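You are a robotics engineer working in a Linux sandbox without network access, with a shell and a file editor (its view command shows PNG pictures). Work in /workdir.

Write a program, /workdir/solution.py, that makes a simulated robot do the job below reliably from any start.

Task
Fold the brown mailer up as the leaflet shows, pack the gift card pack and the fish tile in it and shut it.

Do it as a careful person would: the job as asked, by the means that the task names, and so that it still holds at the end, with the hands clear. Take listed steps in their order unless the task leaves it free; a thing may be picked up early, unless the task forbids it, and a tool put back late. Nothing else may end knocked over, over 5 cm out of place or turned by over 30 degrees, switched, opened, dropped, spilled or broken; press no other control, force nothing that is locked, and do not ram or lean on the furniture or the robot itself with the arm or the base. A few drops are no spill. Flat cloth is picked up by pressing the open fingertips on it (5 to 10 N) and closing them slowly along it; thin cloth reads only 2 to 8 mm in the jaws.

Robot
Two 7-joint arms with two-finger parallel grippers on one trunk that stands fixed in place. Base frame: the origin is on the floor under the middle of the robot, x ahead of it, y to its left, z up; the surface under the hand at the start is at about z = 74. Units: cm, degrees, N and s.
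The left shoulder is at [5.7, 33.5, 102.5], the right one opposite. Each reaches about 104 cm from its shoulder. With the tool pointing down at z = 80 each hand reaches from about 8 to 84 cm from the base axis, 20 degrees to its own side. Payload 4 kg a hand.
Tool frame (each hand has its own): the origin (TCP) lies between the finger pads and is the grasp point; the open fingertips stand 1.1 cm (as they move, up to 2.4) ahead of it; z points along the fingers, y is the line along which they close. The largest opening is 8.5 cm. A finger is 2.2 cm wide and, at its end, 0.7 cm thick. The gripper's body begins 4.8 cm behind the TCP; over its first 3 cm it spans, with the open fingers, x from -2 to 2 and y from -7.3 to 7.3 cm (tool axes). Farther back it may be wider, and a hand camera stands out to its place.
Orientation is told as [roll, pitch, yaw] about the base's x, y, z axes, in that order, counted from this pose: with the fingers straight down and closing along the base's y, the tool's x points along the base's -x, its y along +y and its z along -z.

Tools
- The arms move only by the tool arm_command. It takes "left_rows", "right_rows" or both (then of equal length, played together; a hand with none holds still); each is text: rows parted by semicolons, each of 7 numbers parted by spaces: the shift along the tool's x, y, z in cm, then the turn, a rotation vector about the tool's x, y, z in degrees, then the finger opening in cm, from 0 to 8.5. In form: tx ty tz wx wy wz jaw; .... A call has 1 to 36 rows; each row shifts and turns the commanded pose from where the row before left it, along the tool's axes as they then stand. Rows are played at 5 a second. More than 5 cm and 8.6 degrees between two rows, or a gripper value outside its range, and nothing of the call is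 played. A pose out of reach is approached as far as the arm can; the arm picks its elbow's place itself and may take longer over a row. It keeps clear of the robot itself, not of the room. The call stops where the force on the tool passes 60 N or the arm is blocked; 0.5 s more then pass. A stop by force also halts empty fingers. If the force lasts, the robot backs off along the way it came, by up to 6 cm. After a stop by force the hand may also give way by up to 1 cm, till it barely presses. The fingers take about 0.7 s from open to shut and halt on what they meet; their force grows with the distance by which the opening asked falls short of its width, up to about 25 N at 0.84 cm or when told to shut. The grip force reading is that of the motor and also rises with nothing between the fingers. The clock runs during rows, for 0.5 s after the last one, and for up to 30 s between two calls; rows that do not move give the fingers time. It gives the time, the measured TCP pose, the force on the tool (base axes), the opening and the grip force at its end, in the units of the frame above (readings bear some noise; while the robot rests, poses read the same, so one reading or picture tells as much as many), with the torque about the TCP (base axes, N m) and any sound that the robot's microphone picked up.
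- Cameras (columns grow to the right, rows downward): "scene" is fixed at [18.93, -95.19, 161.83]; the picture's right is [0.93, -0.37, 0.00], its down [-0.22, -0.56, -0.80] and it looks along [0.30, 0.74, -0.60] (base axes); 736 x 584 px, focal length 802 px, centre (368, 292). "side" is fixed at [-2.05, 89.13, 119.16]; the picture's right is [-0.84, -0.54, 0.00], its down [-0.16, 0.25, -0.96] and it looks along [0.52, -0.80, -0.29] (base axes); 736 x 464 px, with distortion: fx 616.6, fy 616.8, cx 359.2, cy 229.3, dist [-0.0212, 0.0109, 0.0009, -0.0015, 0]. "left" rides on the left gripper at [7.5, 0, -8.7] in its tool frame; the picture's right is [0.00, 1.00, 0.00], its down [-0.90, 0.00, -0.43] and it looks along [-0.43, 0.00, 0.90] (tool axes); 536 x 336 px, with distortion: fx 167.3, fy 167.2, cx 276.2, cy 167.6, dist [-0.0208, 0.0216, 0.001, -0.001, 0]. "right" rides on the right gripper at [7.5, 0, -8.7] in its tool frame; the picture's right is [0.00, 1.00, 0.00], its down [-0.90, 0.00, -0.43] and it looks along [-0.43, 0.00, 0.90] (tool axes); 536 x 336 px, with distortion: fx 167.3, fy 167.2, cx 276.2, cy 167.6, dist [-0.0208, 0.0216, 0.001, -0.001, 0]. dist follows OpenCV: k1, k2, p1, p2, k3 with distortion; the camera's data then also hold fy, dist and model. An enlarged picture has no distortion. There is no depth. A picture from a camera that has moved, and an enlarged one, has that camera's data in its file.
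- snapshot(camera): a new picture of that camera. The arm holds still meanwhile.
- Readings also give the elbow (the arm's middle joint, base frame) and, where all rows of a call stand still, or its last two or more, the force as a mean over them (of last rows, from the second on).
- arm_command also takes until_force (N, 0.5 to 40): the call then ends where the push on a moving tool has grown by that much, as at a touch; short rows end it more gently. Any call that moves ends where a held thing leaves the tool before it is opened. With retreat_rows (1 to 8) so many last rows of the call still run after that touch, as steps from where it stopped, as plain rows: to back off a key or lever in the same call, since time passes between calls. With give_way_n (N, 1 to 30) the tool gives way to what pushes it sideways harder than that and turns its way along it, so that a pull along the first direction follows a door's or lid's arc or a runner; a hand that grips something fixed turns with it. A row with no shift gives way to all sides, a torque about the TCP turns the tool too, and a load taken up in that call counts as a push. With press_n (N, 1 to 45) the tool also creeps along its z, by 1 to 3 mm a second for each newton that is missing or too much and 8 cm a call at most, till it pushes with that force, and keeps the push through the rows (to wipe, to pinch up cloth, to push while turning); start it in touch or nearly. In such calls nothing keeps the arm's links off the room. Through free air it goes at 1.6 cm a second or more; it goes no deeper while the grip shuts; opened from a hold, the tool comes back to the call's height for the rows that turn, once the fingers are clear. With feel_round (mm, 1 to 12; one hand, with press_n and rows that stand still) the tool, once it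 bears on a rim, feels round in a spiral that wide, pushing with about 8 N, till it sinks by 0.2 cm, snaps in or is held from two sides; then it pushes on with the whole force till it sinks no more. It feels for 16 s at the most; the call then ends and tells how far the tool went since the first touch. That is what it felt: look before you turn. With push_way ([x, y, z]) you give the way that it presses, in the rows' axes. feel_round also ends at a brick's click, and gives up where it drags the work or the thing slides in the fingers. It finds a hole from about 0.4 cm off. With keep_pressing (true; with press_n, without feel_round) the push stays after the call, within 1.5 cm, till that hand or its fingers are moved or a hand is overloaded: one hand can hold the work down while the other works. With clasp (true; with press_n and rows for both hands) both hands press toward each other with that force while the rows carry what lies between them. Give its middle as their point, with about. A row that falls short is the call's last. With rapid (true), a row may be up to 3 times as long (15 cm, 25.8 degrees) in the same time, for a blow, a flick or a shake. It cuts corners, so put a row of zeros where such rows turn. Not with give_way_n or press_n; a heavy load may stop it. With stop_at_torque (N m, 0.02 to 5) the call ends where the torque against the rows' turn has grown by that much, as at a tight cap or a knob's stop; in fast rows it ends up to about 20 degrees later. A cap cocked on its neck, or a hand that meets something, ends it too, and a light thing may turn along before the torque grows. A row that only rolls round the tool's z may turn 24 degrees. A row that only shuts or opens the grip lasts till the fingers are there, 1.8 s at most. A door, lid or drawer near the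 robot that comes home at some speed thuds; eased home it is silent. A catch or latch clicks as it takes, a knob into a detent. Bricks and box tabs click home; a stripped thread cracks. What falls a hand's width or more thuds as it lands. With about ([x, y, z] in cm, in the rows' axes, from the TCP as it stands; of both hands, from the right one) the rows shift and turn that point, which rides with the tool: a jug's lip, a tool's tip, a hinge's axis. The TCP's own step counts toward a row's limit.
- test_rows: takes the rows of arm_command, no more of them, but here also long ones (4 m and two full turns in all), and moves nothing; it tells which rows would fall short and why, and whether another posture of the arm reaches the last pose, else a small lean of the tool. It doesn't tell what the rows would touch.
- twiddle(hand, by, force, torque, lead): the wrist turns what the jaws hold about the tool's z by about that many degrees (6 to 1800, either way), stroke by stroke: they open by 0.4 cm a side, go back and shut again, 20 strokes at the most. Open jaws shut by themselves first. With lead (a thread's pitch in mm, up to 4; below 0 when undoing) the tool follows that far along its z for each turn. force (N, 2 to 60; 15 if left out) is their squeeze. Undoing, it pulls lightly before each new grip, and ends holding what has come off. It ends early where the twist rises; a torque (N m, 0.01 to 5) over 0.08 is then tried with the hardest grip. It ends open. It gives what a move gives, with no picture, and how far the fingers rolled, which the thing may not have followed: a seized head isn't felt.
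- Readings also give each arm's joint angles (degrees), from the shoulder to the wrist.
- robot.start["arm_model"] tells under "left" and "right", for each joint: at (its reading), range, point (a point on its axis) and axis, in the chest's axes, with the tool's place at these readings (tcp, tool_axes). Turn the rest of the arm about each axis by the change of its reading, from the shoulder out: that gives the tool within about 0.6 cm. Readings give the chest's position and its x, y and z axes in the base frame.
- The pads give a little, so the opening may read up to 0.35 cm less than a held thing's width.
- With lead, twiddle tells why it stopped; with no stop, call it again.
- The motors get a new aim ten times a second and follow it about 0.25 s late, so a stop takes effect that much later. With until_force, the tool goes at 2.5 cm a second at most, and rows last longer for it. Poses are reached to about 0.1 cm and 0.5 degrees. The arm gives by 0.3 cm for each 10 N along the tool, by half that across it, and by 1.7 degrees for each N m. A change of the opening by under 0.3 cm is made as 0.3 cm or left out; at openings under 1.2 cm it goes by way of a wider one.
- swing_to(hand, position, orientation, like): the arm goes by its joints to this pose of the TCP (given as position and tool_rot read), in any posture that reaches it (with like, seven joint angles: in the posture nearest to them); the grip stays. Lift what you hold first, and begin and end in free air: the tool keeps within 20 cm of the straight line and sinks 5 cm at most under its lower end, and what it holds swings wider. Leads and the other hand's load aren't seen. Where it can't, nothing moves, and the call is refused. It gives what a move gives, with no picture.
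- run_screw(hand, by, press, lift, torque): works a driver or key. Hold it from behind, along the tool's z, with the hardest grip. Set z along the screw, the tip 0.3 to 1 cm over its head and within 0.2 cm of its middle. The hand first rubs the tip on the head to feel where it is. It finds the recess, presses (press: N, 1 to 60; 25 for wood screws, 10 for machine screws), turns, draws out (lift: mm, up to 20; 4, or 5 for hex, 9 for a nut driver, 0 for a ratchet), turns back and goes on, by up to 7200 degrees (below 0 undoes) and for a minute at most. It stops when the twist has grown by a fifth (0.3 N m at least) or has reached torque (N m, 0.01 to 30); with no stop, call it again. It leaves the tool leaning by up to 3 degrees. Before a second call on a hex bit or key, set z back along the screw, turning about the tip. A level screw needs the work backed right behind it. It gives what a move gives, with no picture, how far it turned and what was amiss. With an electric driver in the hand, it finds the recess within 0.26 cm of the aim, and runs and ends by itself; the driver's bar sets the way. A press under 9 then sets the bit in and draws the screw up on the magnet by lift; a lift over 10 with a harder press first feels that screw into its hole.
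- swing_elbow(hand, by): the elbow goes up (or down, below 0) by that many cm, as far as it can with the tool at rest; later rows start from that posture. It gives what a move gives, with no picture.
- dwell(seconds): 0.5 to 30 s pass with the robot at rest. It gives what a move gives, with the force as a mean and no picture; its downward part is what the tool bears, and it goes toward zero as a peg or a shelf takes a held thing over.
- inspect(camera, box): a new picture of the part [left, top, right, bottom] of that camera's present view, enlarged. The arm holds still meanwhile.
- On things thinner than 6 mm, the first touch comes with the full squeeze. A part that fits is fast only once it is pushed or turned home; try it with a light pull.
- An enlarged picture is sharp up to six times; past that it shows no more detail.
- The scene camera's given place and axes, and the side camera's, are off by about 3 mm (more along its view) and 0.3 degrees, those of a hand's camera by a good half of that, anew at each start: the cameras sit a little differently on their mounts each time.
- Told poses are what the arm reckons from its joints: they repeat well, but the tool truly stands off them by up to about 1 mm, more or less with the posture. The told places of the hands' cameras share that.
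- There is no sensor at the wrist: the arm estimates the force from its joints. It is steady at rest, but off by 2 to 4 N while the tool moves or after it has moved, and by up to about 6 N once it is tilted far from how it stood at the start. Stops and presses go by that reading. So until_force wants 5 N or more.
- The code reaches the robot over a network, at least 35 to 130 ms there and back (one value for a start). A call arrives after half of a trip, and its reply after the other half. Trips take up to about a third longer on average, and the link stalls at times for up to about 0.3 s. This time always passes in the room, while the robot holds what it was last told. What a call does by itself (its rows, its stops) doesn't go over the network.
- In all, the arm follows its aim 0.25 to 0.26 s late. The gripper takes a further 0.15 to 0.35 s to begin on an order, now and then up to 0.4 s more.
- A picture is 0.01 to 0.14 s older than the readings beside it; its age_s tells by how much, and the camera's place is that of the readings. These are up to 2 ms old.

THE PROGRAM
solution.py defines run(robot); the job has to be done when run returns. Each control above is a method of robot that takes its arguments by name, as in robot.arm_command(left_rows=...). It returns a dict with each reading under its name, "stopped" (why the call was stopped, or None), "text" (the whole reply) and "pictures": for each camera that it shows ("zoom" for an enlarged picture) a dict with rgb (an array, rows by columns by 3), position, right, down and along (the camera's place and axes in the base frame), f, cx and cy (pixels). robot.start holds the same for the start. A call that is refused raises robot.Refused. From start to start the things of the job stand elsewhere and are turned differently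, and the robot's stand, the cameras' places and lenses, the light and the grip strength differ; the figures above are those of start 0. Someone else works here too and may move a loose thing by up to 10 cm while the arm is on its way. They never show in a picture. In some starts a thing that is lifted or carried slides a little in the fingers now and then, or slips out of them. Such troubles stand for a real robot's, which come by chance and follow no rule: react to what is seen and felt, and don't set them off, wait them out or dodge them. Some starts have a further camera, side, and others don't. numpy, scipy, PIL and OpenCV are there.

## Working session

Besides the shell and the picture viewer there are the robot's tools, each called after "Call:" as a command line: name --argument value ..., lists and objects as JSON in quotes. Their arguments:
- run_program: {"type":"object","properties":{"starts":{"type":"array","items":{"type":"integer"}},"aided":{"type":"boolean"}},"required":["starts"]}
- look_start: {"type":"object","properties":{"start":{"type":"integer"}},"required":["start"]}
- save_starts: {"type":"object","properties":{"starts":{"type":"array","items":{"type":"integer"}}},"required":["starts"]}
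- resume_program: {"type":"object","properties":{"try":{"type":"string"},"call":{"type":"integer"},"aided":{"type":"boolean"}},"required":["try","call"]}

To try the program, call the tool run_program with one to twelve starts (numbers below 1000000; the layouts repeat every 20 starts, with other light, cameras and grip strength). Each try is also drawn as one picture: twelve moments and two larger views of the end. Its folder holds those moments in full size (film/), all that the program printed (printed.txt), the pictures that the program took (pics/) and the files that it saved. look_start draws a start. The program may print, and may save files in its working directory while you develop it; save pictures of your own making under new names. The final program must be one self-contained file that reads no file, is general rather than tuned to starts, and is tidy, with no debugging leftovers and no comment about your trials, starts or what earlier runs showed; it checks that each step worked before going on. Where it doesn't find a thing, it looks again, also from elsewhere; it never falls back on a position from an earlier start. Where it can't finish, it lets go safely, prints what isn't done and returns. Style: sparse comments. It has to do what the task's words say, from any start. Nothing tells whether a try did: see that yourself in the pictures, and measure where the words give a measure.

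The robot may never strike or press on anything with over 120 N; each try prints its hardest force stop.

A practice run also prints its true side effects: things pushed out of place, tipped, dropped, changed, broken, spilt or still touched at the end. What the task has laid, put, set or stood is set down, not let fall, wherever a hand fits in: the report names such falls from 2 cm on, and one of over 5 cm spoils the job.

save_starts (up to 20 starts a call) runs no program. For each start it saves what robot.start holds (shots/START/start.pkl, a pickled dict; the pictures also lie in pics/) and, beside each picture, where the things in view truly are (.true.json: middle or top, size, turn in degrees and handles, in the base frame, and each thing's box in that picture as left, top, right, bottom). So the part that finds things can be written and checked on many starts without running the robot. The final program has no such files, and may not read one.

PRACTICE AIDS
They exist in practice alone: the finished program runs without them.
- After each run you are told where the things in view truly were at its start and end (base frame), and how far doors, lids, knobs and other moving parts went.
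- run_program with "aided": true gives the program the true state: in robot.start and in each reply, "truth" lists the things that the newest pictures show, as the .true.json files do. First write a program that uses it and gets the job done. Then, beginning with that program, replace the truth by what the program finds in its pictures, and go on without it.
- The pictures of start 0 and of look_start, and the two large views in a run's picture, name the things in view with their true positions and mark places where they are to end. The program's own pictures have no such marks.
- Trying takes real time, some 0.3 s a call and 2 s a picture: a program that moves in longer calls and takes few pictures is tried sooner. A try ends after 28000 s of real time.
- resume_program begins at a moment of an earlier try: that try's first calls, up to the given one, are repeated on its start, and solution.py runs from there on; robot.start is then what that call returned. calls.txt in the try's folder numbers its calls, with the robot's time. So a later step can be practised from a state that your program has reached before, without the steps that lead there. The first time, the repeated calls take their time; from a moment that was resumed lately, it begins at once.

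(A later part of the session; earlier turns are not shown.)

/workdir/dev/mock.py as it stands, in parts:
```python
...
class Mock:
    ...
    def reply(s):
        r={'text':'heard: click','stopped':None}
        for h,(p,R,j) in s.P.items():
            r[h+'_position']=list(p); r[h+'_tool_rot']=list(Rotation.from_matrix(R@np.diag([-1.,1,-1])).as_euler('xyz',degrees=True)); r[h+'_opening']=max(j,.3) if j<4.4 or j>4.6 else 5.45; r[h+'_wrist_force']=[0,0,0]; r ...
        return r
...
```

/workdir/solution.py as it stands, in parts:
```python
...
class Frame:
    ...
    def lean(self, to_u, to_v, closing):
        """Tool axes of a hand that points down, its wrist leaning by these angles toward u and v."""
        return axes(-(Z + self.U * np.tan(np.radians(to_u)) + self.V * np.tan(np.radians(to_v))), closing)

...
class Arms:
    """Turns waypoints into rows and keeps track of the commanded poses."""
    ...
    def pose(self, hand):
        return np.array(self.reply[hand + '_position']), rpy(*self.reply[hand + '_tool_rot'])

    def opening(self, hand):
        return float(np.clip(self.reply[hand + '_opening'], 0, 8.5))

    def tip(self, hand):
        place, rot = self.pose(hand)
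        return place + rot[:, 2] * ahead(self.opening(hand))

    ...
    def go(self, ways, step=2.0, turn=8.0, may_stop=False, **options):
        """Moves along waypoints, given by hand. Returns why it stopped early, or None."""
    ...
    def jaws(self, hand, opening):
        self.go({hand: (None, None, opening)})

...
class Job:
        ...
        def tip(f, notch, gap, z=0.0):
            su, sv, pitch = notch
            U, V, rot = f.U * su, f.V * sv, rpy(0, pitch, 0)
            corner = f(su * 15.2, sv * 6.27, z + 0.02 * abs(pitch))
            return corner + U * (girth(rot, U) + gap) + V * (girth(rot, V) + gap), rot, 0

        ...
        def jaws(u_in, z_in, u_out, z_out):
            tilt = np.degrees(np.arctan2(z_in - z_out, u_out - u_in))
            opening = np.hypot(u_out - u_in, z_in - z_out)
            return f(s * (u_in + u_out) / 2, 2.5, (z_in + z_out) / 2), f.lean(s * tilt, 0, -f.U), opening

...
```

Call:
run_program --starts '[319,309,305,300,306]'

```text
start 319: the program ran to its end; ended at 747 s after 378 calls; force stops 0; side effects: none; picture: runs/088_start319/film.png
truly, at the start (base frame, cm): brown mailer middle [42.6, 3.6, 74.1], turned -90.0 degrees; gift card pack middle [72.9, -19.6, 74.8], turned 13.0 degrees; brown mailer inside top [43.0, 3.6, 74.3], turned -90.0 degrees; fish tile middle [68.4, 24.0, 74.8], turned 93.0 degrees; brown mailer right back ear middle [51.7, -8.6, 74.1], turned to 0.0 degrees (shut 90.0, open 0.0); brown mailer right inner wall middle [42.5, -16.0, 74.1], turned to 0.0 degrees (shut 90.0, open 0.0); brown mailer right wall top middle [42.6, -12.6, 74.1], turned to 0.0 degrees (shut 90.0, open 0.0); brown mailer right outer wall middle [42.6, -9.3, 74.1], turned to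 0.0 degrees (shut 90.0, open 0.0); brown mailer right lid wing middle [61.0, -7.4, 74.1], turned to 0.0 degrees (shut 90.0, open 0.0); brown mailer left outer wall middle [42.7, 16.5, 74.1], turned to 0.0 degrees (shut 90.0, open 0.0); brown mailer left wall top middle [42.7, 19.9, 74.1], turned to 0.0 degrees (shut 90.0, open 0.0); brown mailer left inner wall middle [42.7, 23.3, 74.1], turned to 0.0 degrees (shut 90.0, open 0.0); brown mailer right front ear middle [33.5, -8.5, 74.1], turned to -0.0 degrees (shut 90.0, open 0.0); brown mailer left front ear middle [33.6, 15.9, 74.1], turned to -0.0 degrees (shut 90.0, open 0.0); brown mailer left back ear middle [51.8, 15.8, 74.1], turned to 0.0 degrees (shut 90.0, open 0.0); brown mailer back wall middle [51.9, 3.6, 74.1], turned to -0.0 degrees (shut 90.0, open 0.0)
truly, at the end (base frame, cm): brown mailer middle [42.1, 0.4, 74.1], turned -94.0 degrees; gift card pack middle [41.7, -3.2, 75.1], turned 86.0 degrees; brown mailer inside top [42.5, 0.4, 74.3], turned -94.0 degrees; fish tile middle [42.4, 4.2, 75.1], turned 85.0 degrees; brown mailer right wall top middle [41.4, -9.1, 80.2], turned to 92.4 degrees (shut 90.0, open 0.0); brown mailer left wall top middle [42.8, 9.9, 80.2], turned to 92.0 degrees (shut 90.0, open 0.0); brown mailer right back ear middle [44.7, -9.3, 77.0], turned to 89.6 degrees (shut 90.0, open 0.0); brown mailer right lid wing middle [41.4, -8.1, 77.8], turned to 94.4 degrees (shut 90.0, open 0.0); brown mailer right outer wall middle [41.3, -9.4, 77.2], turned to 89.6 degrees (shut 90.0, open 0.0); brown mailer left outer wall middle [42.9, 10.2, 77.2], turned to 89.6 degrees (shut 90.0, open 0.0); brown mailer left lid wing middle [42.8, 8.9, 77.8], turned to 94.0 degrees (shut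 90.0, open 0.0); brown mailer right inner wall middle [41.4, -8.7, 77.2], turned to 86.9 degrees (shut 90.0, open 0.0); brown mailer left back ear middle [46.2, 9.6, 77.0], turned to 89.6 degrees (shut 90.0, open 0.0); brown mailer left inner wall middle [42.8, 9.5, 77.2], turned to 87.3 degrees (shut 90.0, open 0.0); brown mailer left front ear middle [39.4, 10.2, 77.1], turned to 89.5 degrees (shut 90.0, open 0.0); brown mailer right front ear middle [37.9, -8.8, 77.1], turned to 89.5 degrees (shut 90.0, open 0.0)
truly, parts that move: brown mailer right back ear turns from 90 (shut) to 0 (open) degrees: 0 at the start, -33.3 to 145.7 on the way, 89.6 at the end; brown mailer right inner wall turns from 90 (shut) to 0 (open) degrees: 0 at the start, 0 to 124.6 on the way, 86.9 at the end; brown mailer right wall top turns from 90 (shut) to 0 (open) degrees: 0 at the start, -2.6 to 93.8 on the way, 92.4 at the end; brown mailer right outer wall turns from 90 (shut) to 0 (open) degrees: 0 at the start, -0.1 to 90.8 on the way, 89.6 at the end; brown mailer right lid wing turns from 90 (shut) to 0 (open) degrees: 0 at the start, 0 to 161.3 on the way, 94.4 at the end; brown mailer left outer wall turns from 90 (shut) to 0 (open) degrees: 0 at the start, -0.1 to 90.6 on the way, 89.6 at the end; brown mailer left wall top turns from 90 (shut) to 0 (open) degrees: 0 at the start, -3.2 to 93.7 on the way, 92 at the end; brown mailer left inner wall turns from 90 (shut) to 0 (open) degrees: 0 at the start, 0 to 131.9 on the way, 87.3 at the end
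The mailer is folded, packed and shut.

start 309: the program ran to its end; ended at 898 s after 482 calls; force stops 0; side effects: none; picture: runs/088_start309/film.png
truly, at the start (base frame, cm): brown mailer middle [42.8, 16.9, 74.1], turned -94.0 degrees; gift card pack middle [66.1, -18.3, 74.8], turned 42.0 degrees; brown mailer inside top [43.2, 16.9, 74.3], turned -94.0 degrees; fish tile middle [57.7, 33.7, 74.8], turned -36.0 degrees; brown mailer right inner wall middle [41.4, -2.6, 74.1], turned to 0.0 degrees (shut 90.0, open 0.0); brown mailer right wall top middle [41.7, 0.7, 74.1], turned to 0.0 degrees (shut 90.0, open 0.0); brown mailer right outer wall middle [41.9, 4.1, 74.1], turned to 0.0 degrees (shut 90.0, open 0.0); brown mailer right back ear middle [51.0, 4.1, 74.1], turned to 0.0 degrees (shut 90.0, open 0.0); brown mailer left inner wall middle [44.2, 36.5, 74.1], turned to 0.0 degrees (shut 90.0, open 0.0); brown mailer right front ear middle [32.9, 5.4, 74.1], turned to -0.0 degrees (shut 90.0, open 0.0); brown mailer left wall top middle [44.0, 33.2, 74.1], turned to 0.0 degrees (shut 90.0, open 0.0); brown mailer right lid wing middle [60.4, 4.7, 74.1], turned to 0.0 degrees (shut 90.0, open 0.0); brown mailer left back ear middle [52.7, 28.5, 74.1], turned to 0.0 degrees (shut 90.0, open 0.0); brown mailer left outer wall middle [43.7, 29.8, 74.1], turned to 0.0 degrees (shut 90.0, open 0.0); brown mailer back wall middle [52.0, 16.3, 74.1], turned to -0.0 degrees (shut 90.0, open 0.0); brown mailer left lid wing middle [61.9, 26.5, 74.1], turned to 0.0 degrees (shut 90.0, open 0.0)
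truly, at the end (base frame, cm): brown mailer middle [39.5, -0.2, 74.1], turned -94.0 degrees; gift card pack middle [39.0, -3.8, 75.1], turned 87.0 degrees; brown mailer inside top [39.9, -0.3, 74.3], turned -94.0 degrees; fish tile middle [39.8, 3.9, 75.1], turned -94.0 degrees; brown mailer right wall top middle [38.9, -9.7, 80.2], turned to 91.6 degrees (shut 90.0, open 0.0); brown mailer left wall top middle [40.1, 9.3, 80.2], turned to 91.8 degrees (shut 90.0, open 0.0); brown mailer right back ear middle [42.3, -9.9, 77.0], turned to 89.6 degrees (shut 90.0, open 0.0); brown mailer right lid wing middle [39.0, -8.7, 77.8], turned to 95.9 degrees (shut 90.0, open 0.0); brown mailer right outer wall middle [38.9, -10.1, 77.2], turned to 89.6 degrees (shut 90.0, open 0.0); brown mailer left lid wing middle [40.0, 8.3, 77.8], turned to 92.7 degrees (shut 90.0, open 0.0); brown mailer left outer wall middle [40.1, 9.6, 77.2], turned to 89.6 degrees (shut 90.0, open 0.0); brown mailer right inner wall middle [38.9, -9.4, 77.2], turned to 87.7 degrees (shut 90.0, open 0.0); brown mailer left back ear middle [43.4, 9.1, 77.0], turned to 89.6 degrees (shut 90.0, open 0.0); brown mailer left inner wall middle [40.1, 8.9, 77.2], turned to 87.5 degrees (shut 90.0, open 0.0); brown mailer left front ear middle [36.7, 9.5, 77.1], turned to 89.5 degrees (shut 90.0, open 0.0); brown mailer right front ear middle [35.5, -9.5, 77.1], turned to 89.5 degrees (shut 90.0, open 0.0)
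truly, parts that move: brown mailer right inner wall turns from 90 (shut) to 0 (open) degrees: 0 at the start, 0 to 128.6 on the way, 87.7 at the end; brown mailer right wall top turns from 90 (shut) to 0 (open) degrees: 0 at the start, -3 to 93.2 on the way, 91.6 at the end; brown mailer right outer wall turns from 90 (shut) to 0 (open) degrees: 0 at the start, -0.1 to 90.9 on the way, 89.6 at the end; brown mailer right back ear turns from 90 (shut) to 0 (open) degrees: 0 at the start, -40.2 to 145.6 on the way, 89.6 at the end; brown mailer left inner wall turns from 90 (shut) to 0 (open) degrees: 0 at the start, -0.1 to 135.3 on the way, 87.5 at the end; brown mailer right front ear turns from 90 (shut) to 0 (open) degrees: -0 at the start, -18.5 to 146.8 on the way, 89.5 at the end; brown mailer left wall top turns from 90 (shut) to 0 (open) degrees: 0 at the start, -3.3 to 93.4 on the way, 91.8 at the end; brown mailer right lid wing turns from 90 (shut) to 0 (open) degrees: 0 at the start, 0 to 165 on the way, 95.9 at the end
The mailer is folded, packed and shut.

start 305: the program ran to its end; ended at 881 s after 449 calls; force stops 0; side effects: none; picture: runs/088_start305/film.png
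truly, at the start (base frame, cm): brown mailer middle [37.6, 3.8, 74.1], turned -100.0 degrees; gift card pack middle [51.9, -24.8, 74.8], turned 130.0 degrees; brown mailer inside top [38.0, 3.8, 74.3], turned -100.0 degrees; fish tile middle [63.5, 27.3, 74.8], turned 140.0 degrees; brown mailer right lid wing middle [53.9, -10.0, 74.1], turned to 0.0 degrees (shut 90.0, open 0.0); brown mailer left inner wall middle [40.9, 23.2, 74.1], turned to 0.0 degrees (shut 90.0, open 0.0); brown mailer left back ear middle [48.6, 14.4, 74.1], turned to 0.0 degrees (shut 90.0, open 0.0); brown mailer left wall top middle [40.3, 19.9, 74.1], turned to 0.0 degrees (shut 90.0, open 0.0); brown mailer right back ear middle [44.5, -9.8, 74.1], turned to 0.0 degrees (shut 90.0, open 0.0); brown mailer left outer wall middle [39.7, 16.5, 74.1], turned to 0.0 degrees (shut 90.0, open 0.0); brown mailer left lid wing middle [57.5, 11.6, 74.1], turned to 0.0 degrees (shut 90.0, open 0.0); brown mailer right inner wall middle [34.3, -15.5, 74.1], turned to 0.0 degrees (shut 90.0, open 0.0); brown mailer right wall top middle [34.9, -12.2, 74.1], turned to 0.0 degrees (shut 90.0, open 0.0); brown mailer right outer wall middle [35.5, -8.9, 74.1], turned to 0.0 degrees (shut 90.0, open 0.0); brown mailer lid middle [55.6, 0.8, 74.1], turned to -0.0 degrees (shut 90.0, open 0.0); brown mailer left front ear middle [30.7, 17.4, 74.1], turned to -0.0 degrees (shut 90.0, open 0.0)
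truly, at the end (base frame, cm): brown mailer middle [41.4, 0.0, 74.1], turned -93.0 degrees; gift card pack middle [41.2, -4.0, 75.1], turned -92.0 degrees; brown mailer inside top [41.8, 0.0, 74.3], turned -93.0 degrees; fish tile middle [41.7, 3.8, 75.1], turned 87.0 degrees; brown mailer left wall top middle [41.9, 9.6, 80.2], turned to 91.9 degrees (shut 90.0, open 0.0); brown mailer right wall top middle [41.0, -9.5, 80.2], turned to 94.2 degrees (shut 90.0, open 0.0); brown mailer left lid wing middle [41.8, 8.6, 77.9], turned to 93.4 degrees (shut 90.0, open 0.0); brown mailer left outer wall middle [41.9, 9.9, 77.2], turned to 89.6 degrees (shut 90.0, open 0.0); brown mailer right lid wing middle [40.9, -8.5, 77.9], turned to 94.3 degrees (shut 90.0, open 0.0); brown mailer right back ear middle [44.3, -9.6, 77.0], turned to 89.6 degrees (shut 90.0, open 0.0); brown mailer left back ear middle [45.2, 9.4, 77.0], turned to 89.6 degrees (shut 90.0, open 0.0); brown mailer right outer wall middle [41.0, -9.8, 77.2], turned to 89.6 degrees (shut 90.0, open 0.0); brown mailer left inner wall middle [41.9, 9.2, 77.2], turned to 87.4 degrees (shut 90.0, open 0.0); brown mailer right inner wall middle [41.0, -9.1, 77.2], turned to 85.1 degrees (shut 90.0, open 0.0); brown mailer left front ear middle [38.5, 9.7, 77.1], turned to 89.5 degrees (shut 90.0, open 0.0); brown mailer right front ear middle [37.5, -9.3, 77.1], turned to 89.5 degrees (shut 90.0, open 0.0)
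truly, parts that move: brown mailer right lid wing turns from 90 (shut) to 0 (open) degrees: 0 at the start, 0 to 161.4 on the way, 94.3 at the end; brown mailer left inner wall turns from 90 (shut) to 0 (open) degrees: 0 at the start, 0 to 133.6 on the way, 87.4 at the end; brown mailer left back ear turns from 90 (shut) to 0 (open) degrees: 0 at the start, -27.9 to 144.4 on the way, 89.6 at the end; brown mailer left wall top turns from 90 (shut) to 0 (open) degrees: 0 at the start, -3.3 to 93.7 on the way, 91.9 at the end; brown mailer right back ear turns from 90 (shut) to 0 (open) degrees: 0 at the start, -27.9 to 143.8 on the way, 89.6 at the end; brown mailer left outer wall turns from 90 (shut) to 0 (open) degrees: 0 at the start, -0.1 to 90.5 on the way, 89.6 at the end; brown mailer left lid wing turns from 90 (shut) to 0 (open) degrees: 0 at the start, 0 to 159.9 on the way, 93.4 at the end; brown mailer right inner wall turns from 90 (shut) to 0 (open) degrees: 0 at the start, 0 to 128.6 on the way, 85.1 at the end
The mailer is folded, packed and shut.

start 300: the program ran to its end; ended at 423 s after 213 calls; force stops 0; side effects: none; picture: runs/088_start300/film.png
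truly, at the start (base frame, cm): brown mailer middle [49.1, -5.5, 74.1], turned -32.0 degrees; gift card pack middle [70.9, -26.1, 74.8], turned 165.0 degrees; brown mailer inside top [49.4, -5.2, 74.3], turned -32.0 degrees; fish tile middle [73.5, 25.4, 74.8], turned 180.0 degrees; brown mailer right front ear middle [54.7, -19.7, 74.1], turned to -0.0 degrees (shut 90.0, open 0.0); brown mailer front wall middle [44.3, -13.3, 74.1], turned to 0.0 degrees (shut 90.0, open 0.0); brown mailer left lid wing middle [49.6, 15.8, 74.1], turned to 0.0 degrees (shut 90.0, open 0.0); brown mailer right outer wall middle [60.1, -12.4, 74.1], turned to 0.0 degrees (shut 90.0, open 0.0); brown mailer right wall top middle [63.0, -14.1, 74.1], turned to 0.0 degrees (shut 90.0, open 0.0); brown mailer lid middle [58.8, 10.0, 74.1], turned to -0.0 degrees (shut 90.0, open 0.0); brown mailer left back ear middle [43.6, 8.6, 74.1], turned to 0.0 degrees (shut 90.0, open 0.0); brown mailer tuck flap middle [63.4, 17.3, 74.1], turned to -0.0 degrees (shut 90.0, open 0.0); brown mailer right inner wall middle [65.8, -15.9, 74.1], turned to 0.0 degrees (shut 90.0, open 0.0); brown mailer back wall middle [54.0, 2.3, 74.1], turned to -0.0 degrees (shut 90.0, open 0.0); brown mailer left front ear middle [34.0, -6.8, 74.1], turned to -0.0 degrees (shut 90.0, open 0.0); brown mailer right back ear middle [64.3, -4.3, 74.1], turned to 0.0 degrees (shut 90.0, open 0.0)
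truly, at the end (base frame, cm): brown mailer middle [43.0, 9.8, 79.4], turned -94.0 degrees; gift card pack middle [70.9, -26.1, 74.8], turned 165.0 degrees; brown mailer inside top [43.3, 9.8, 79.2], turned -94.0 degrees; fish tile middle [73.5, 25.4, 74.8], turned 180.0 degrees; brown mailer left front ear middle [44.5, 19.4, 84.3], turned to 86.0 degrees (shut 90.0, open 0.0); brown mailer front wall middle [42.3, 9.8, 86.5], turned to 83.9 degrees (shut 90.0, open 0.0); brown mailer left outer wall middle [43.9, 22.7, 79.5], turned to 0.3 degrees (shut 90.0, open 0.0); brown mailer left wall top middle [44.1, 26.1, 79.5], turned to 0.3 degrees (shut 90.0, open 0.0); brown mailer left inner wall middle [44.4, 29.4, 79.6], turned to 0.5 degrees (shut 90.0, open 0.0); brown mailer left back ear middle [48.9, 19.9, 77.5], turned to 69.0 degrees (shut 90.0, open 0.0); brown mailer right wall top middle [46.3, -4.4, 81.9], turned to 37.3 degrees (shut 90.0, open 0.0); brown mailer right front ear middle [43.2, 0.1, 84.2], turned to 86.4 degrees (shut 90.0, open 0.0); brown mailer right inner wall middle [47.8, -1.8, 82.7], turned to 69.9 degrees (shut 90.0, open 0.0); brown mailer right outer wall middle [44.2, -2.2, 80.5], turned to 47.9 degrees (shut 90.0, open 0.0); brown mailer back wall middle [49.1, 9.4, 75.0], turned to 75.6 degrees (shut 90.0, open 0.0); brown mailer right back ear middle [47.5, -0.5, 77.5], turned to 79.8 degrees (shut 90.0, open 0.0)
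truly, parts that move: brown mailer right front ear turns from 90 (shut) to 0 (open) degrees: -0 at the start, -19.4 to 149.2 on the way, 86.4 at the end; brown mailer front wall turns from 90 (shut) to 0 (open) degrees: 0 at the start, 0 to 144.9 on the way, 83.9 at the end; brown mailer left lid wing turns from 90 (shut) to 0 (open) degrees: 0 at the start, 0 to 0.5 on the way, 0.3 at the end; brown mailer right outer wall turns from 90 (shut) to 0 (open) degrees: 0 at the start, -0.1 to 90.6 on the way, 47.9 at the end; brown mailer right wall top turns from 90 (shut) to 0 (open) degrees: 0 at the start, -3 to 69.8 on the way, 37.3 at the end; brown mailer lid turns from 90 (shut) to 0 (open) degrees: -0 at the start, -51.8 to 7.7 on the way, -25 at the end; brown mailer left back ear turns from 90 (shut) to 0 (open) degrees: 0 at the start, -39.3 to 143 on the way, 69 at the end; brown mailer tuck flap turns from 90 (shut) to 0 (open) degrees: -0 at the start, -0 to 89.6 on the way, 22.2 at the end
Stopped: the mailer is not to be seen. Not done: the right side, the left side, the right wing, the left wing, the tuck flap, packing the gift card pack, packing the fish tile, lowering the lid, shutting the lid.

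start 306: the program ran to its end; ended at 852 s after 459 calls; force stops 0; side effects: none; picture: runs/088_start306/film.png
truly, at the start (base frame, cm): brown mailer middle [40.7, 1.7, 74.1], turned -104.0 degrees; gift card pack middle [60.1, -26.6, 74.8], turned -113.0 degrees; brown mailer inside top [41.1, 1.6, 74.3], turned -104.0 degrees; fish tile middle [55.5, 25.0, 74.8], turned 28.0 degrees; brown mailer right lid wing middle [55.9, -13.4, 74.1], turned to 0.0 degrees (shut 90.0, open 0.0); brown mailer right back ear middle [46.5, -12.4, 74.1], turned to 0.0 degrees (shut 90.0, open 0.0); brown mailer left inner wall middle [45.5, 20.7, 74.1], turned to 0.0 degrees (shut 90.0, open 0.0); brown mailer lid middle [58.4, -2.7, 74.1], turned to -0.0 degrees (shut 90.0, open 0.0); brown mailer right outer wall middle [37.6, -10.8, 74.1], turned to 0.0 degrees (shut 90.0, open 0.0); brown mailer right wall top middle [36.8, -14.1, 74.1], turned to 0.0 degrees (shut 90.0, open 0.0); brown mailer back wall middle [49.7, -0.5, 74.1], turned to -0.0 degrees (shut 90.0, open 0.0); brown mailer right inner wall middle [36.0, -17.3, 74.1], turned to 0.0 degrees (shut 90.0, open 0.0); brown mailer left wall top middle [44.7, 17.5, 74.1], turned to 0.0 degrees (shut 90.0, open 0.0); brown mailer left outer wall middle [43.9, 14.2, 74.1], turned to 0.0 degrees (shut 90.0, open 0.0); brown mailer tuck flap middle [66.8, -4.8, 74.1], turned to -0.0 degrees (shut 90.0, open 0.0); brown mailer left back ear middle [52.5, 11.4, 74.1], turned to 0.0 degrees (shut 90.0, open 0.0)
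truly, at the end (base frame, cm): brown mailer middle [39.3, 0.2, 74.1], turned -94.0 degrees; gift card pack middle [39.2, -3.9, 75.1], turned -93.0 degrees; brown mailer inside top [39.7, 0.1, 74.3], turned -94.0 degrees; fish tile middle [39.9, 3.6, 75.1], turned -94.0 degrees; brown mailer left wall top middle [39.9, 9.7, 80.2], turned to 92.1 degrees (shut 90.0, open 0.0); brown mailer right wall top middle [38.7, -9.3, 80.2], turned to 94.4 degrees (shut 90.0, open 0.0); brown mailer left lid wing middle [39.8, 8.6, 77.8], turned to 96.0 degrees (shut 90.0, open 0.0); brown mailer left outer wall middle [40.0, 10.0, 77.2], turned to 89.6 degrees (shut 90.0, open 0.0); brown mailer left back ear middle [43.3, 9.4, 77.0], turned to 89.6 degrees (shut 90.0, open 0.0); brown mailer right back ear middle [42.1, -9.5, 77.0], turned to 89.6 degrees (shut 90.0, open 0.0); brown mailer left inner wall middle [39.9, 9.3, 77.2], turned to 87.2 degrees (shut 90.0, open 0.0); brown mailer right lid wing middle [38.8, -8.4, 77.8], turned to 93.5 degrees (shut 90.0, open 0.0); brown mailer right outer wall middle [38.7, -9.7, 77.2], turned to 89.6 degrees (shut 90.0, open 0.0); brown mailer right inner wall middle [38.8, -9.0, 77.2], turned to 84.9 degrees (shut 90.0, open 0.0); brown mailer left front ear middle [36.5, 9.9, 77.1], turned to 89.5 degrees (shut 90.0, open 0.0); brown mailer right front ear middle [35.3, -9.1, 77.1], turned to 89.5 degrees (shut 90.0, open 0.0)
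truly, parts that move: brown mailer right lid wing turns from 90 (shut) to 0 (open) degrees: 0 at the start, 0 to 160.1 on the way, 93.5 at the end; brown mailer right back ear turns from 90 (shut) to 0 (open) degrees: 0 at the start, -27.9 to 140.5 on the way, 89.6 at the end; brown mailer left inner wall turns from 90 (shut) to 0 (open) degrees: 0 at the start, 0 to 133.6 on the way, 87.2 at the end; brown mailer lid turns from 90 (shut) to 0 (open) degrees: -0 at the start, -47.9 to 90.4 on the way, 90.4 at the end; brown mailer right outer wall turns from 90 (shut) to 0 (open) degrees: 0 at the start, -0.1 to 90.4 on the way, 89.6 at the end; brown mailer right wall top turns from 90 (shut) to 0 (open) degrees: 0 at the start, -3.1 to 94.9 on the way, 94.4 at the end; brown mailer back wall turns from 90 (shut) to 0 (open) degrees: -0 at the start, -0.1 to 146.9 on the way, 91.2 at the end; brown mailer right inner wall turns from 90 (shut) to 0 (open) degrees: 0 at the start, 0 to 130.1 on the way, 84.9 at the end
The mailer is folded, packed and shut.
```

```bash
cd /workdir && ls runs/088_start300/film; awk '$1>=150{printf "%s:%.1f%s ",$1,$2-p,substr($4,1,1)} {p=$2}' runs/088_start300/calls.txt
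```

```text
00_0s.png
01_27s.png
02_43s.png
03_74s.png
04_94s.png
05_124s.png
06_151s.png
07_192s.png
08_234s.png
09_303s.png
10_360s.png
11_423s.png
150:1.3a 151:0.8a 152:0.7a 153:3.0a 154:3.5a 155:1.8a 156:4.9a 157:1.8a 158:2.4a 159:1.2a 160:1.5a 161:1.8a 162:1.0a 163:0.8a 164:1.5d 165:1.0a 166:1.6d 167:1.3a 168:1.0a 169:1.5d 170:1.0a 171:0.8a 172:1.5d 173:1.0a 174:0.7a 175:1.6d 176:0.8a 177:1.6d 178:0.9a 179:1.0a 180:0.8a 181:1.5d 182:1.0a 183:1.0a 184:0.7a 185:1.6d 186:2.6d 187:2.5d 188:1.0a 189:1.2a 190:3.5a 191:0.8a 192:3.0a 193:1.5a 194:0.1i 195:0.1i 196:1.7a 197:0.7a 198:0.1i 199:0.1i 200:2.6a 201:0.1i 202:0.0i 203:3.3a 204:0.1i 205:0.1i 206:2.2a 207:1.3a 208:1.1a 209:1.2a 210:1.4a 211:1.9a 212:2.3a 213:2.4a 
```

View /workdir/runs/088_start300/film.png

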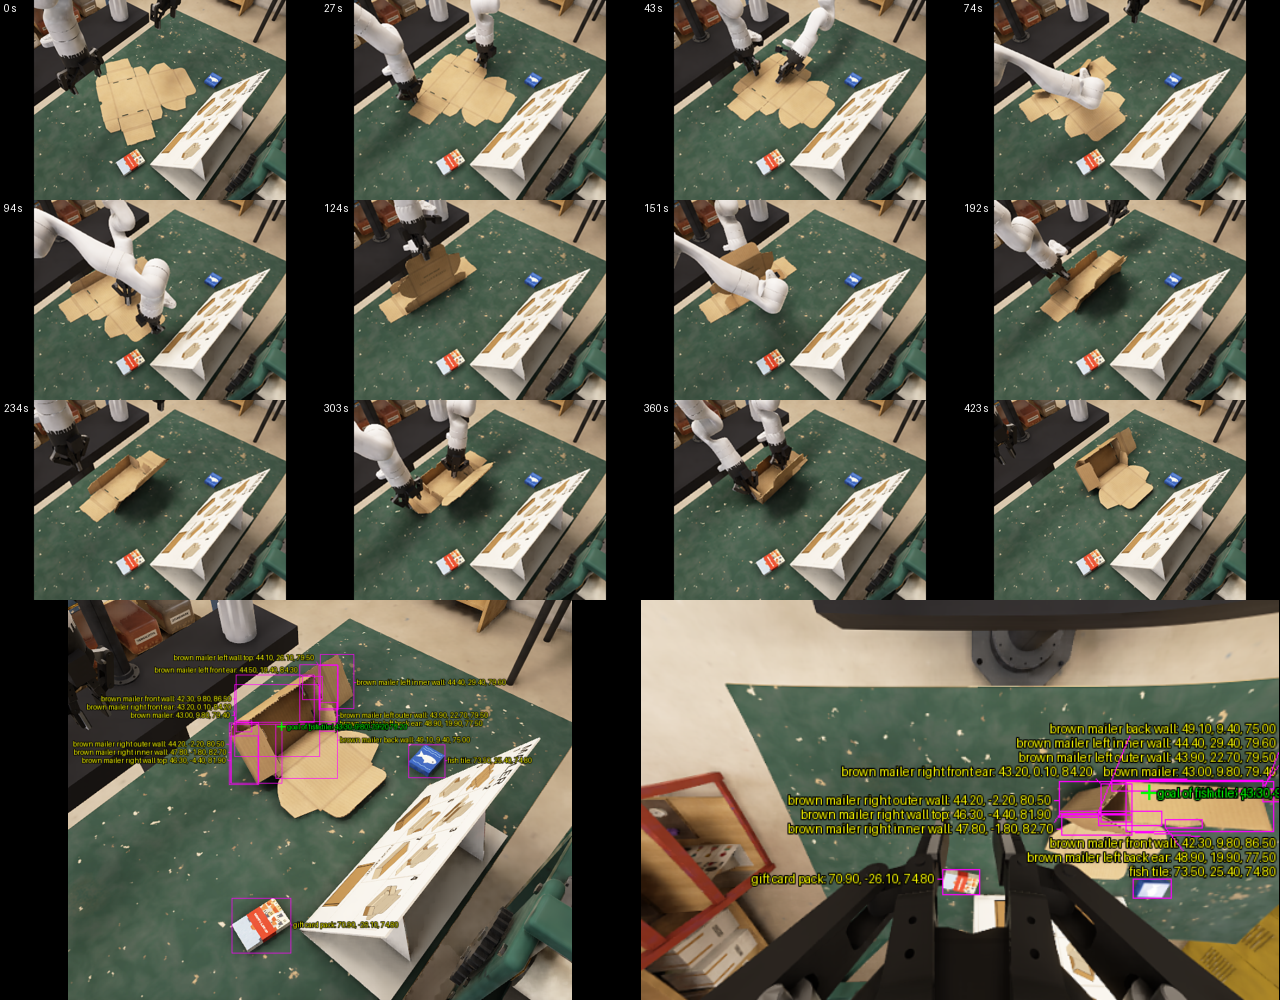

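```bash
cd /workdir && cp /tmp/final_v3.py /tmp/keep.py && cat > dev/exp_tail.py <<'E'

def run(robot):
    arms = Arms(robot); T = {}
    def show(tag):
        for r in (robot.start, arms.reply, robot.snapshot(camera='scene'), robot.snapshot(camera='left')): T.update({t['name'].replace('brown mailer', '').strip(): t for t in r.get('truth', [])})
        m = T['']
        print(tag, np.round(arms.tip('right'), 1), np.round(arms.reply['right_wrist_force']), 'o%.2f' % arms.opening('right'), m['centre'], m['yaw'], 't%s' % m.get('tilt'),
              [round(T[k]['now'], 1) for k in ('right outer wall', 'right wall top', 'right inner wall', 'front wall', 'back wall', 'right front ear', 'right back ear') if k in T], arms.heard)
        return Frame(*m['centre'][:2], m['yaw'], 74.0)
    arms.aim['right'] = (*arms.pose('right'), 0.9)
    EXP(arms, show, show('start'))
E
cat src/[a-c]_*.py dev/exp_tail.py > solution.py; cat >> solution.py <<'E'
def EXP(arms, show, f):
    arms.jaws('right', 2.5); show('open')
    a, b = arms.tip('right'), f(9.4, -2, 10)
    for t in (0.33, 0.66, 1):
        arms.go({'right': (a + (b - a) * t, None, None)}); show('lift')
    arms.go({'right': (f(18, -2, 18), f.lean(0, 0, -f.U), 0)}); show('away')
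E
```

```text
(no output)
```

Call:
resume_program --try "088_start300" --call 188 --aided true

```text
start 300: the program ran to its end; ended at 398 s after 17 calls; force stops 0; side effects: mailer is still touched; mailer left side is still touched; picture: runs/089_start300/film.png
truly, at the start (base frame, cm): brown mailer middle [49.1, -5.5, 74.1], turned -32.0 degrees; gift card pack middle [70.9, -26.1, 74.8], turned 165.0 degrees; brown mailer inside top [49.4, -5.2, 74.3], turned -32.0 degrees; fish tile middle [73.5, 25.4, 74.8], turned 180.0 degrees; brown mailer right front ear middle [54.7, -19.7, 74.1], turned to -0.0 degrees (shut 90.0, open 0.0); brown mailer front wall middle [44.3, -13.3, 74.1], turned to 0.0 degrees (shut 90.0, open 0.0); brown mailer left lid wing middle [49.6, 15.8, 74.1], turned to 0.0 degrees (shut 90.0, open 0.0); brown mailer right outer wall middle [60.1, -12.4, 74.1], turned to 0.0 degrees (shut 90.0, open 0.0); brown mailer right wall top middle [63.0, -14.1, 74.1], turned to 0.0 degrees (shut 90.0, open 0.0); brown mailer lid middle [58.8, 10.0, 74.1], turned to -0.0 degrees (shut 90.0, open 0.0); brown mailer left back ear middle [43.6, 8.6, 74.1], turned to 0.0 degrees (shut 90.0, open 0.0); brown mailer tuck flap middle [63.4, 17.3, 74.1], turned to -0.0 degrees (shut 90.0, open 0.0); brown mailer right inner wall middle [65.8, -15.9, 74.1], turned to 0.0 degrees (shut 90.0, open 0.0); brown mailer back wall middle [54.0, 2.3, 74.1], turned to -0.0 degrees (shut 90.0, open 0.0); brown mailer left front ear middle [34.0, -6.8, 74.1], turned to -0.0 degrees (shut 90.0, open 0.0); brown mailer right back ear middle [64.3, -4.3, 74.1], turned to 0.0 degrees (shut 90.0, open 0.0)
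truly, at the end (base frame, cm): brown mailer middle [41.4, -1.4, 76.4], turned -93.0 degrees; gift card pack middle [70.9, -26.1, 74.8], turned 165.0 degrees; brown mailer inside top [41.8, -1.4, 76.5], turned -93.0 degrees; fish tile middle [73.5, 25.4, 74.8], turned 180.0 degrees; brown mailer left back ear middle [46.6, 8.5, 79.0], turned to 75.2 degrees (shut 90.0, open 0.0); brown mailer left outer wall middle [42.0, 11.5, 76.4], turned to -4.7 degrees (shut 90.0, open 0.0); brown mailer left wall top middle [42.1, 14.8, 76.2], turned to 1.1 degrees (shut 90.0, open 0.0); brown mailer left front ear middle [38.9, 8.3, 80.5], turned to 86.0 degrees (shut 90.0, open 0.0); brown mailer left inner wall middle [42.2, 18.2, 76.1], turned to 1.2 degrees (shut 90.0, open 0.0); brown mailer left lid wing middle [54.9, 8.7, 85.0], turned to 0.4 degrees (shut 90.0, open 0.0); brown mailer back wall middle [48.6, -1.8, 77.9], turned to 78.7 degrees (shut 90.0, open 0.0); brown mailer right inner wall middle [42.2, -12.4, 82.6], turned to 70.9 degrees (shut 90.0, open 0.0); brown mailer right wall top middle [41.7, -15.2, 81.2], turned to 37.8 degrees (shut 90.0, open 0.0); brown mailer front wall middle [35.7, -1.2, 80.7], turned to 84.1 degrees (shut 90.0, open 0.0); brown mailer right lid wing middle [53.8, -13.2, 84.6], turned to 0.3 degrees (shut 90.0, open 0.0); brown mailer lid middle [54.2, -2.2, 84.7], turned to -25.0 degrees (shut 90.0, open 0.0)
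truly, parts that move: brown mailer right front ear turns from 90 (shut) to 0 (open) degrees: -0 at the start, -19.4 to 149.2 on the way, 89.3 at the end; brown mailer front wall turns from 90 (shut) to 0 (open) degrees: 0 at the start, 0 to 144.9 on the way, 84.1 at the end; brown mailer left lid wing turns from 90 (shut) to 0 (open) degrees: 0 at the start, 0 to 0.5 on the way, 0.4 at the end; brown mailer right outer wall turns from 90 (shut) to 0 (open) degrees: 0 at the start, -0.1 to 90.6 on the way, 88.6 at the end; brown mailer right wall top turns from 90 (shut) to 0 (open) degrees: 0 at the start, -3 to 69.8 on the way, 37.8 at the end; brown mailer lid turns from 90 (shut) to 0 (open) degrees: -0 at the start, -51.8 to 7.7 on the way, -25 at the end; brown mailer left back ear turns from 90 (shut) to 0 (open) degrees: 0 at the start, -39.3 to 143 on the way, 75.2 at the end; brown mailer tuck flap turns from 90 (shut) to 0 (open) degrees: -0 at the start, -0 to 89.6 on the way, 22.2 at the end
start [46.9 -9.1 75.6] [ 1.  1. -1.] o0.99 [44.1, 0.3, 74.6] -88.0 t1 [90.0, 69.2, 110.8, 83.2, 89.6, 89.6] 
open [46.9 -9.1 75.7] [ 2.  2. -1.] o2.55 [44.3, -0.2, 74.2] -90.0 t0 [89.2, 57.6, 106.9, 83.1, 89.4, 89.4] 
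lift [45.3 -9.  78.5] [1. 2. 1.] o2.61 [43.0, -0.5, 76.2] -92.0 t7 [89.0, 55.8, 105.8, 83.1, 89.4, 89.4] 
lift [43.9 -9.1 81.2] [-1. -1. -1.] o2.61 [41.9, -0.8, 77.7] -94.0 t13 [88.9, 54.8, 105.9, 83.1, 89.4, 89.4] 
lift [42.5 -9.2 83.8] [ 5.  6. -7.] o2.79 [40.7, -1.3, 79.3] -96.0 t18 [88.6, 52.5, 105.1, 83.1, 89.3, 89.2] 
away [ 42.7 -17.8  92.1] [ 1. -1. -2.] o0.00 [41.4, -1.4, 76.4] -93.0 t12 [90.0, 37.8, 70.9, 84.1, 78.7, 89.6, 89.6]
```

```bash
cd /workdir && cp /tmp/keep.py solution.py
```

```text
(no output)
```

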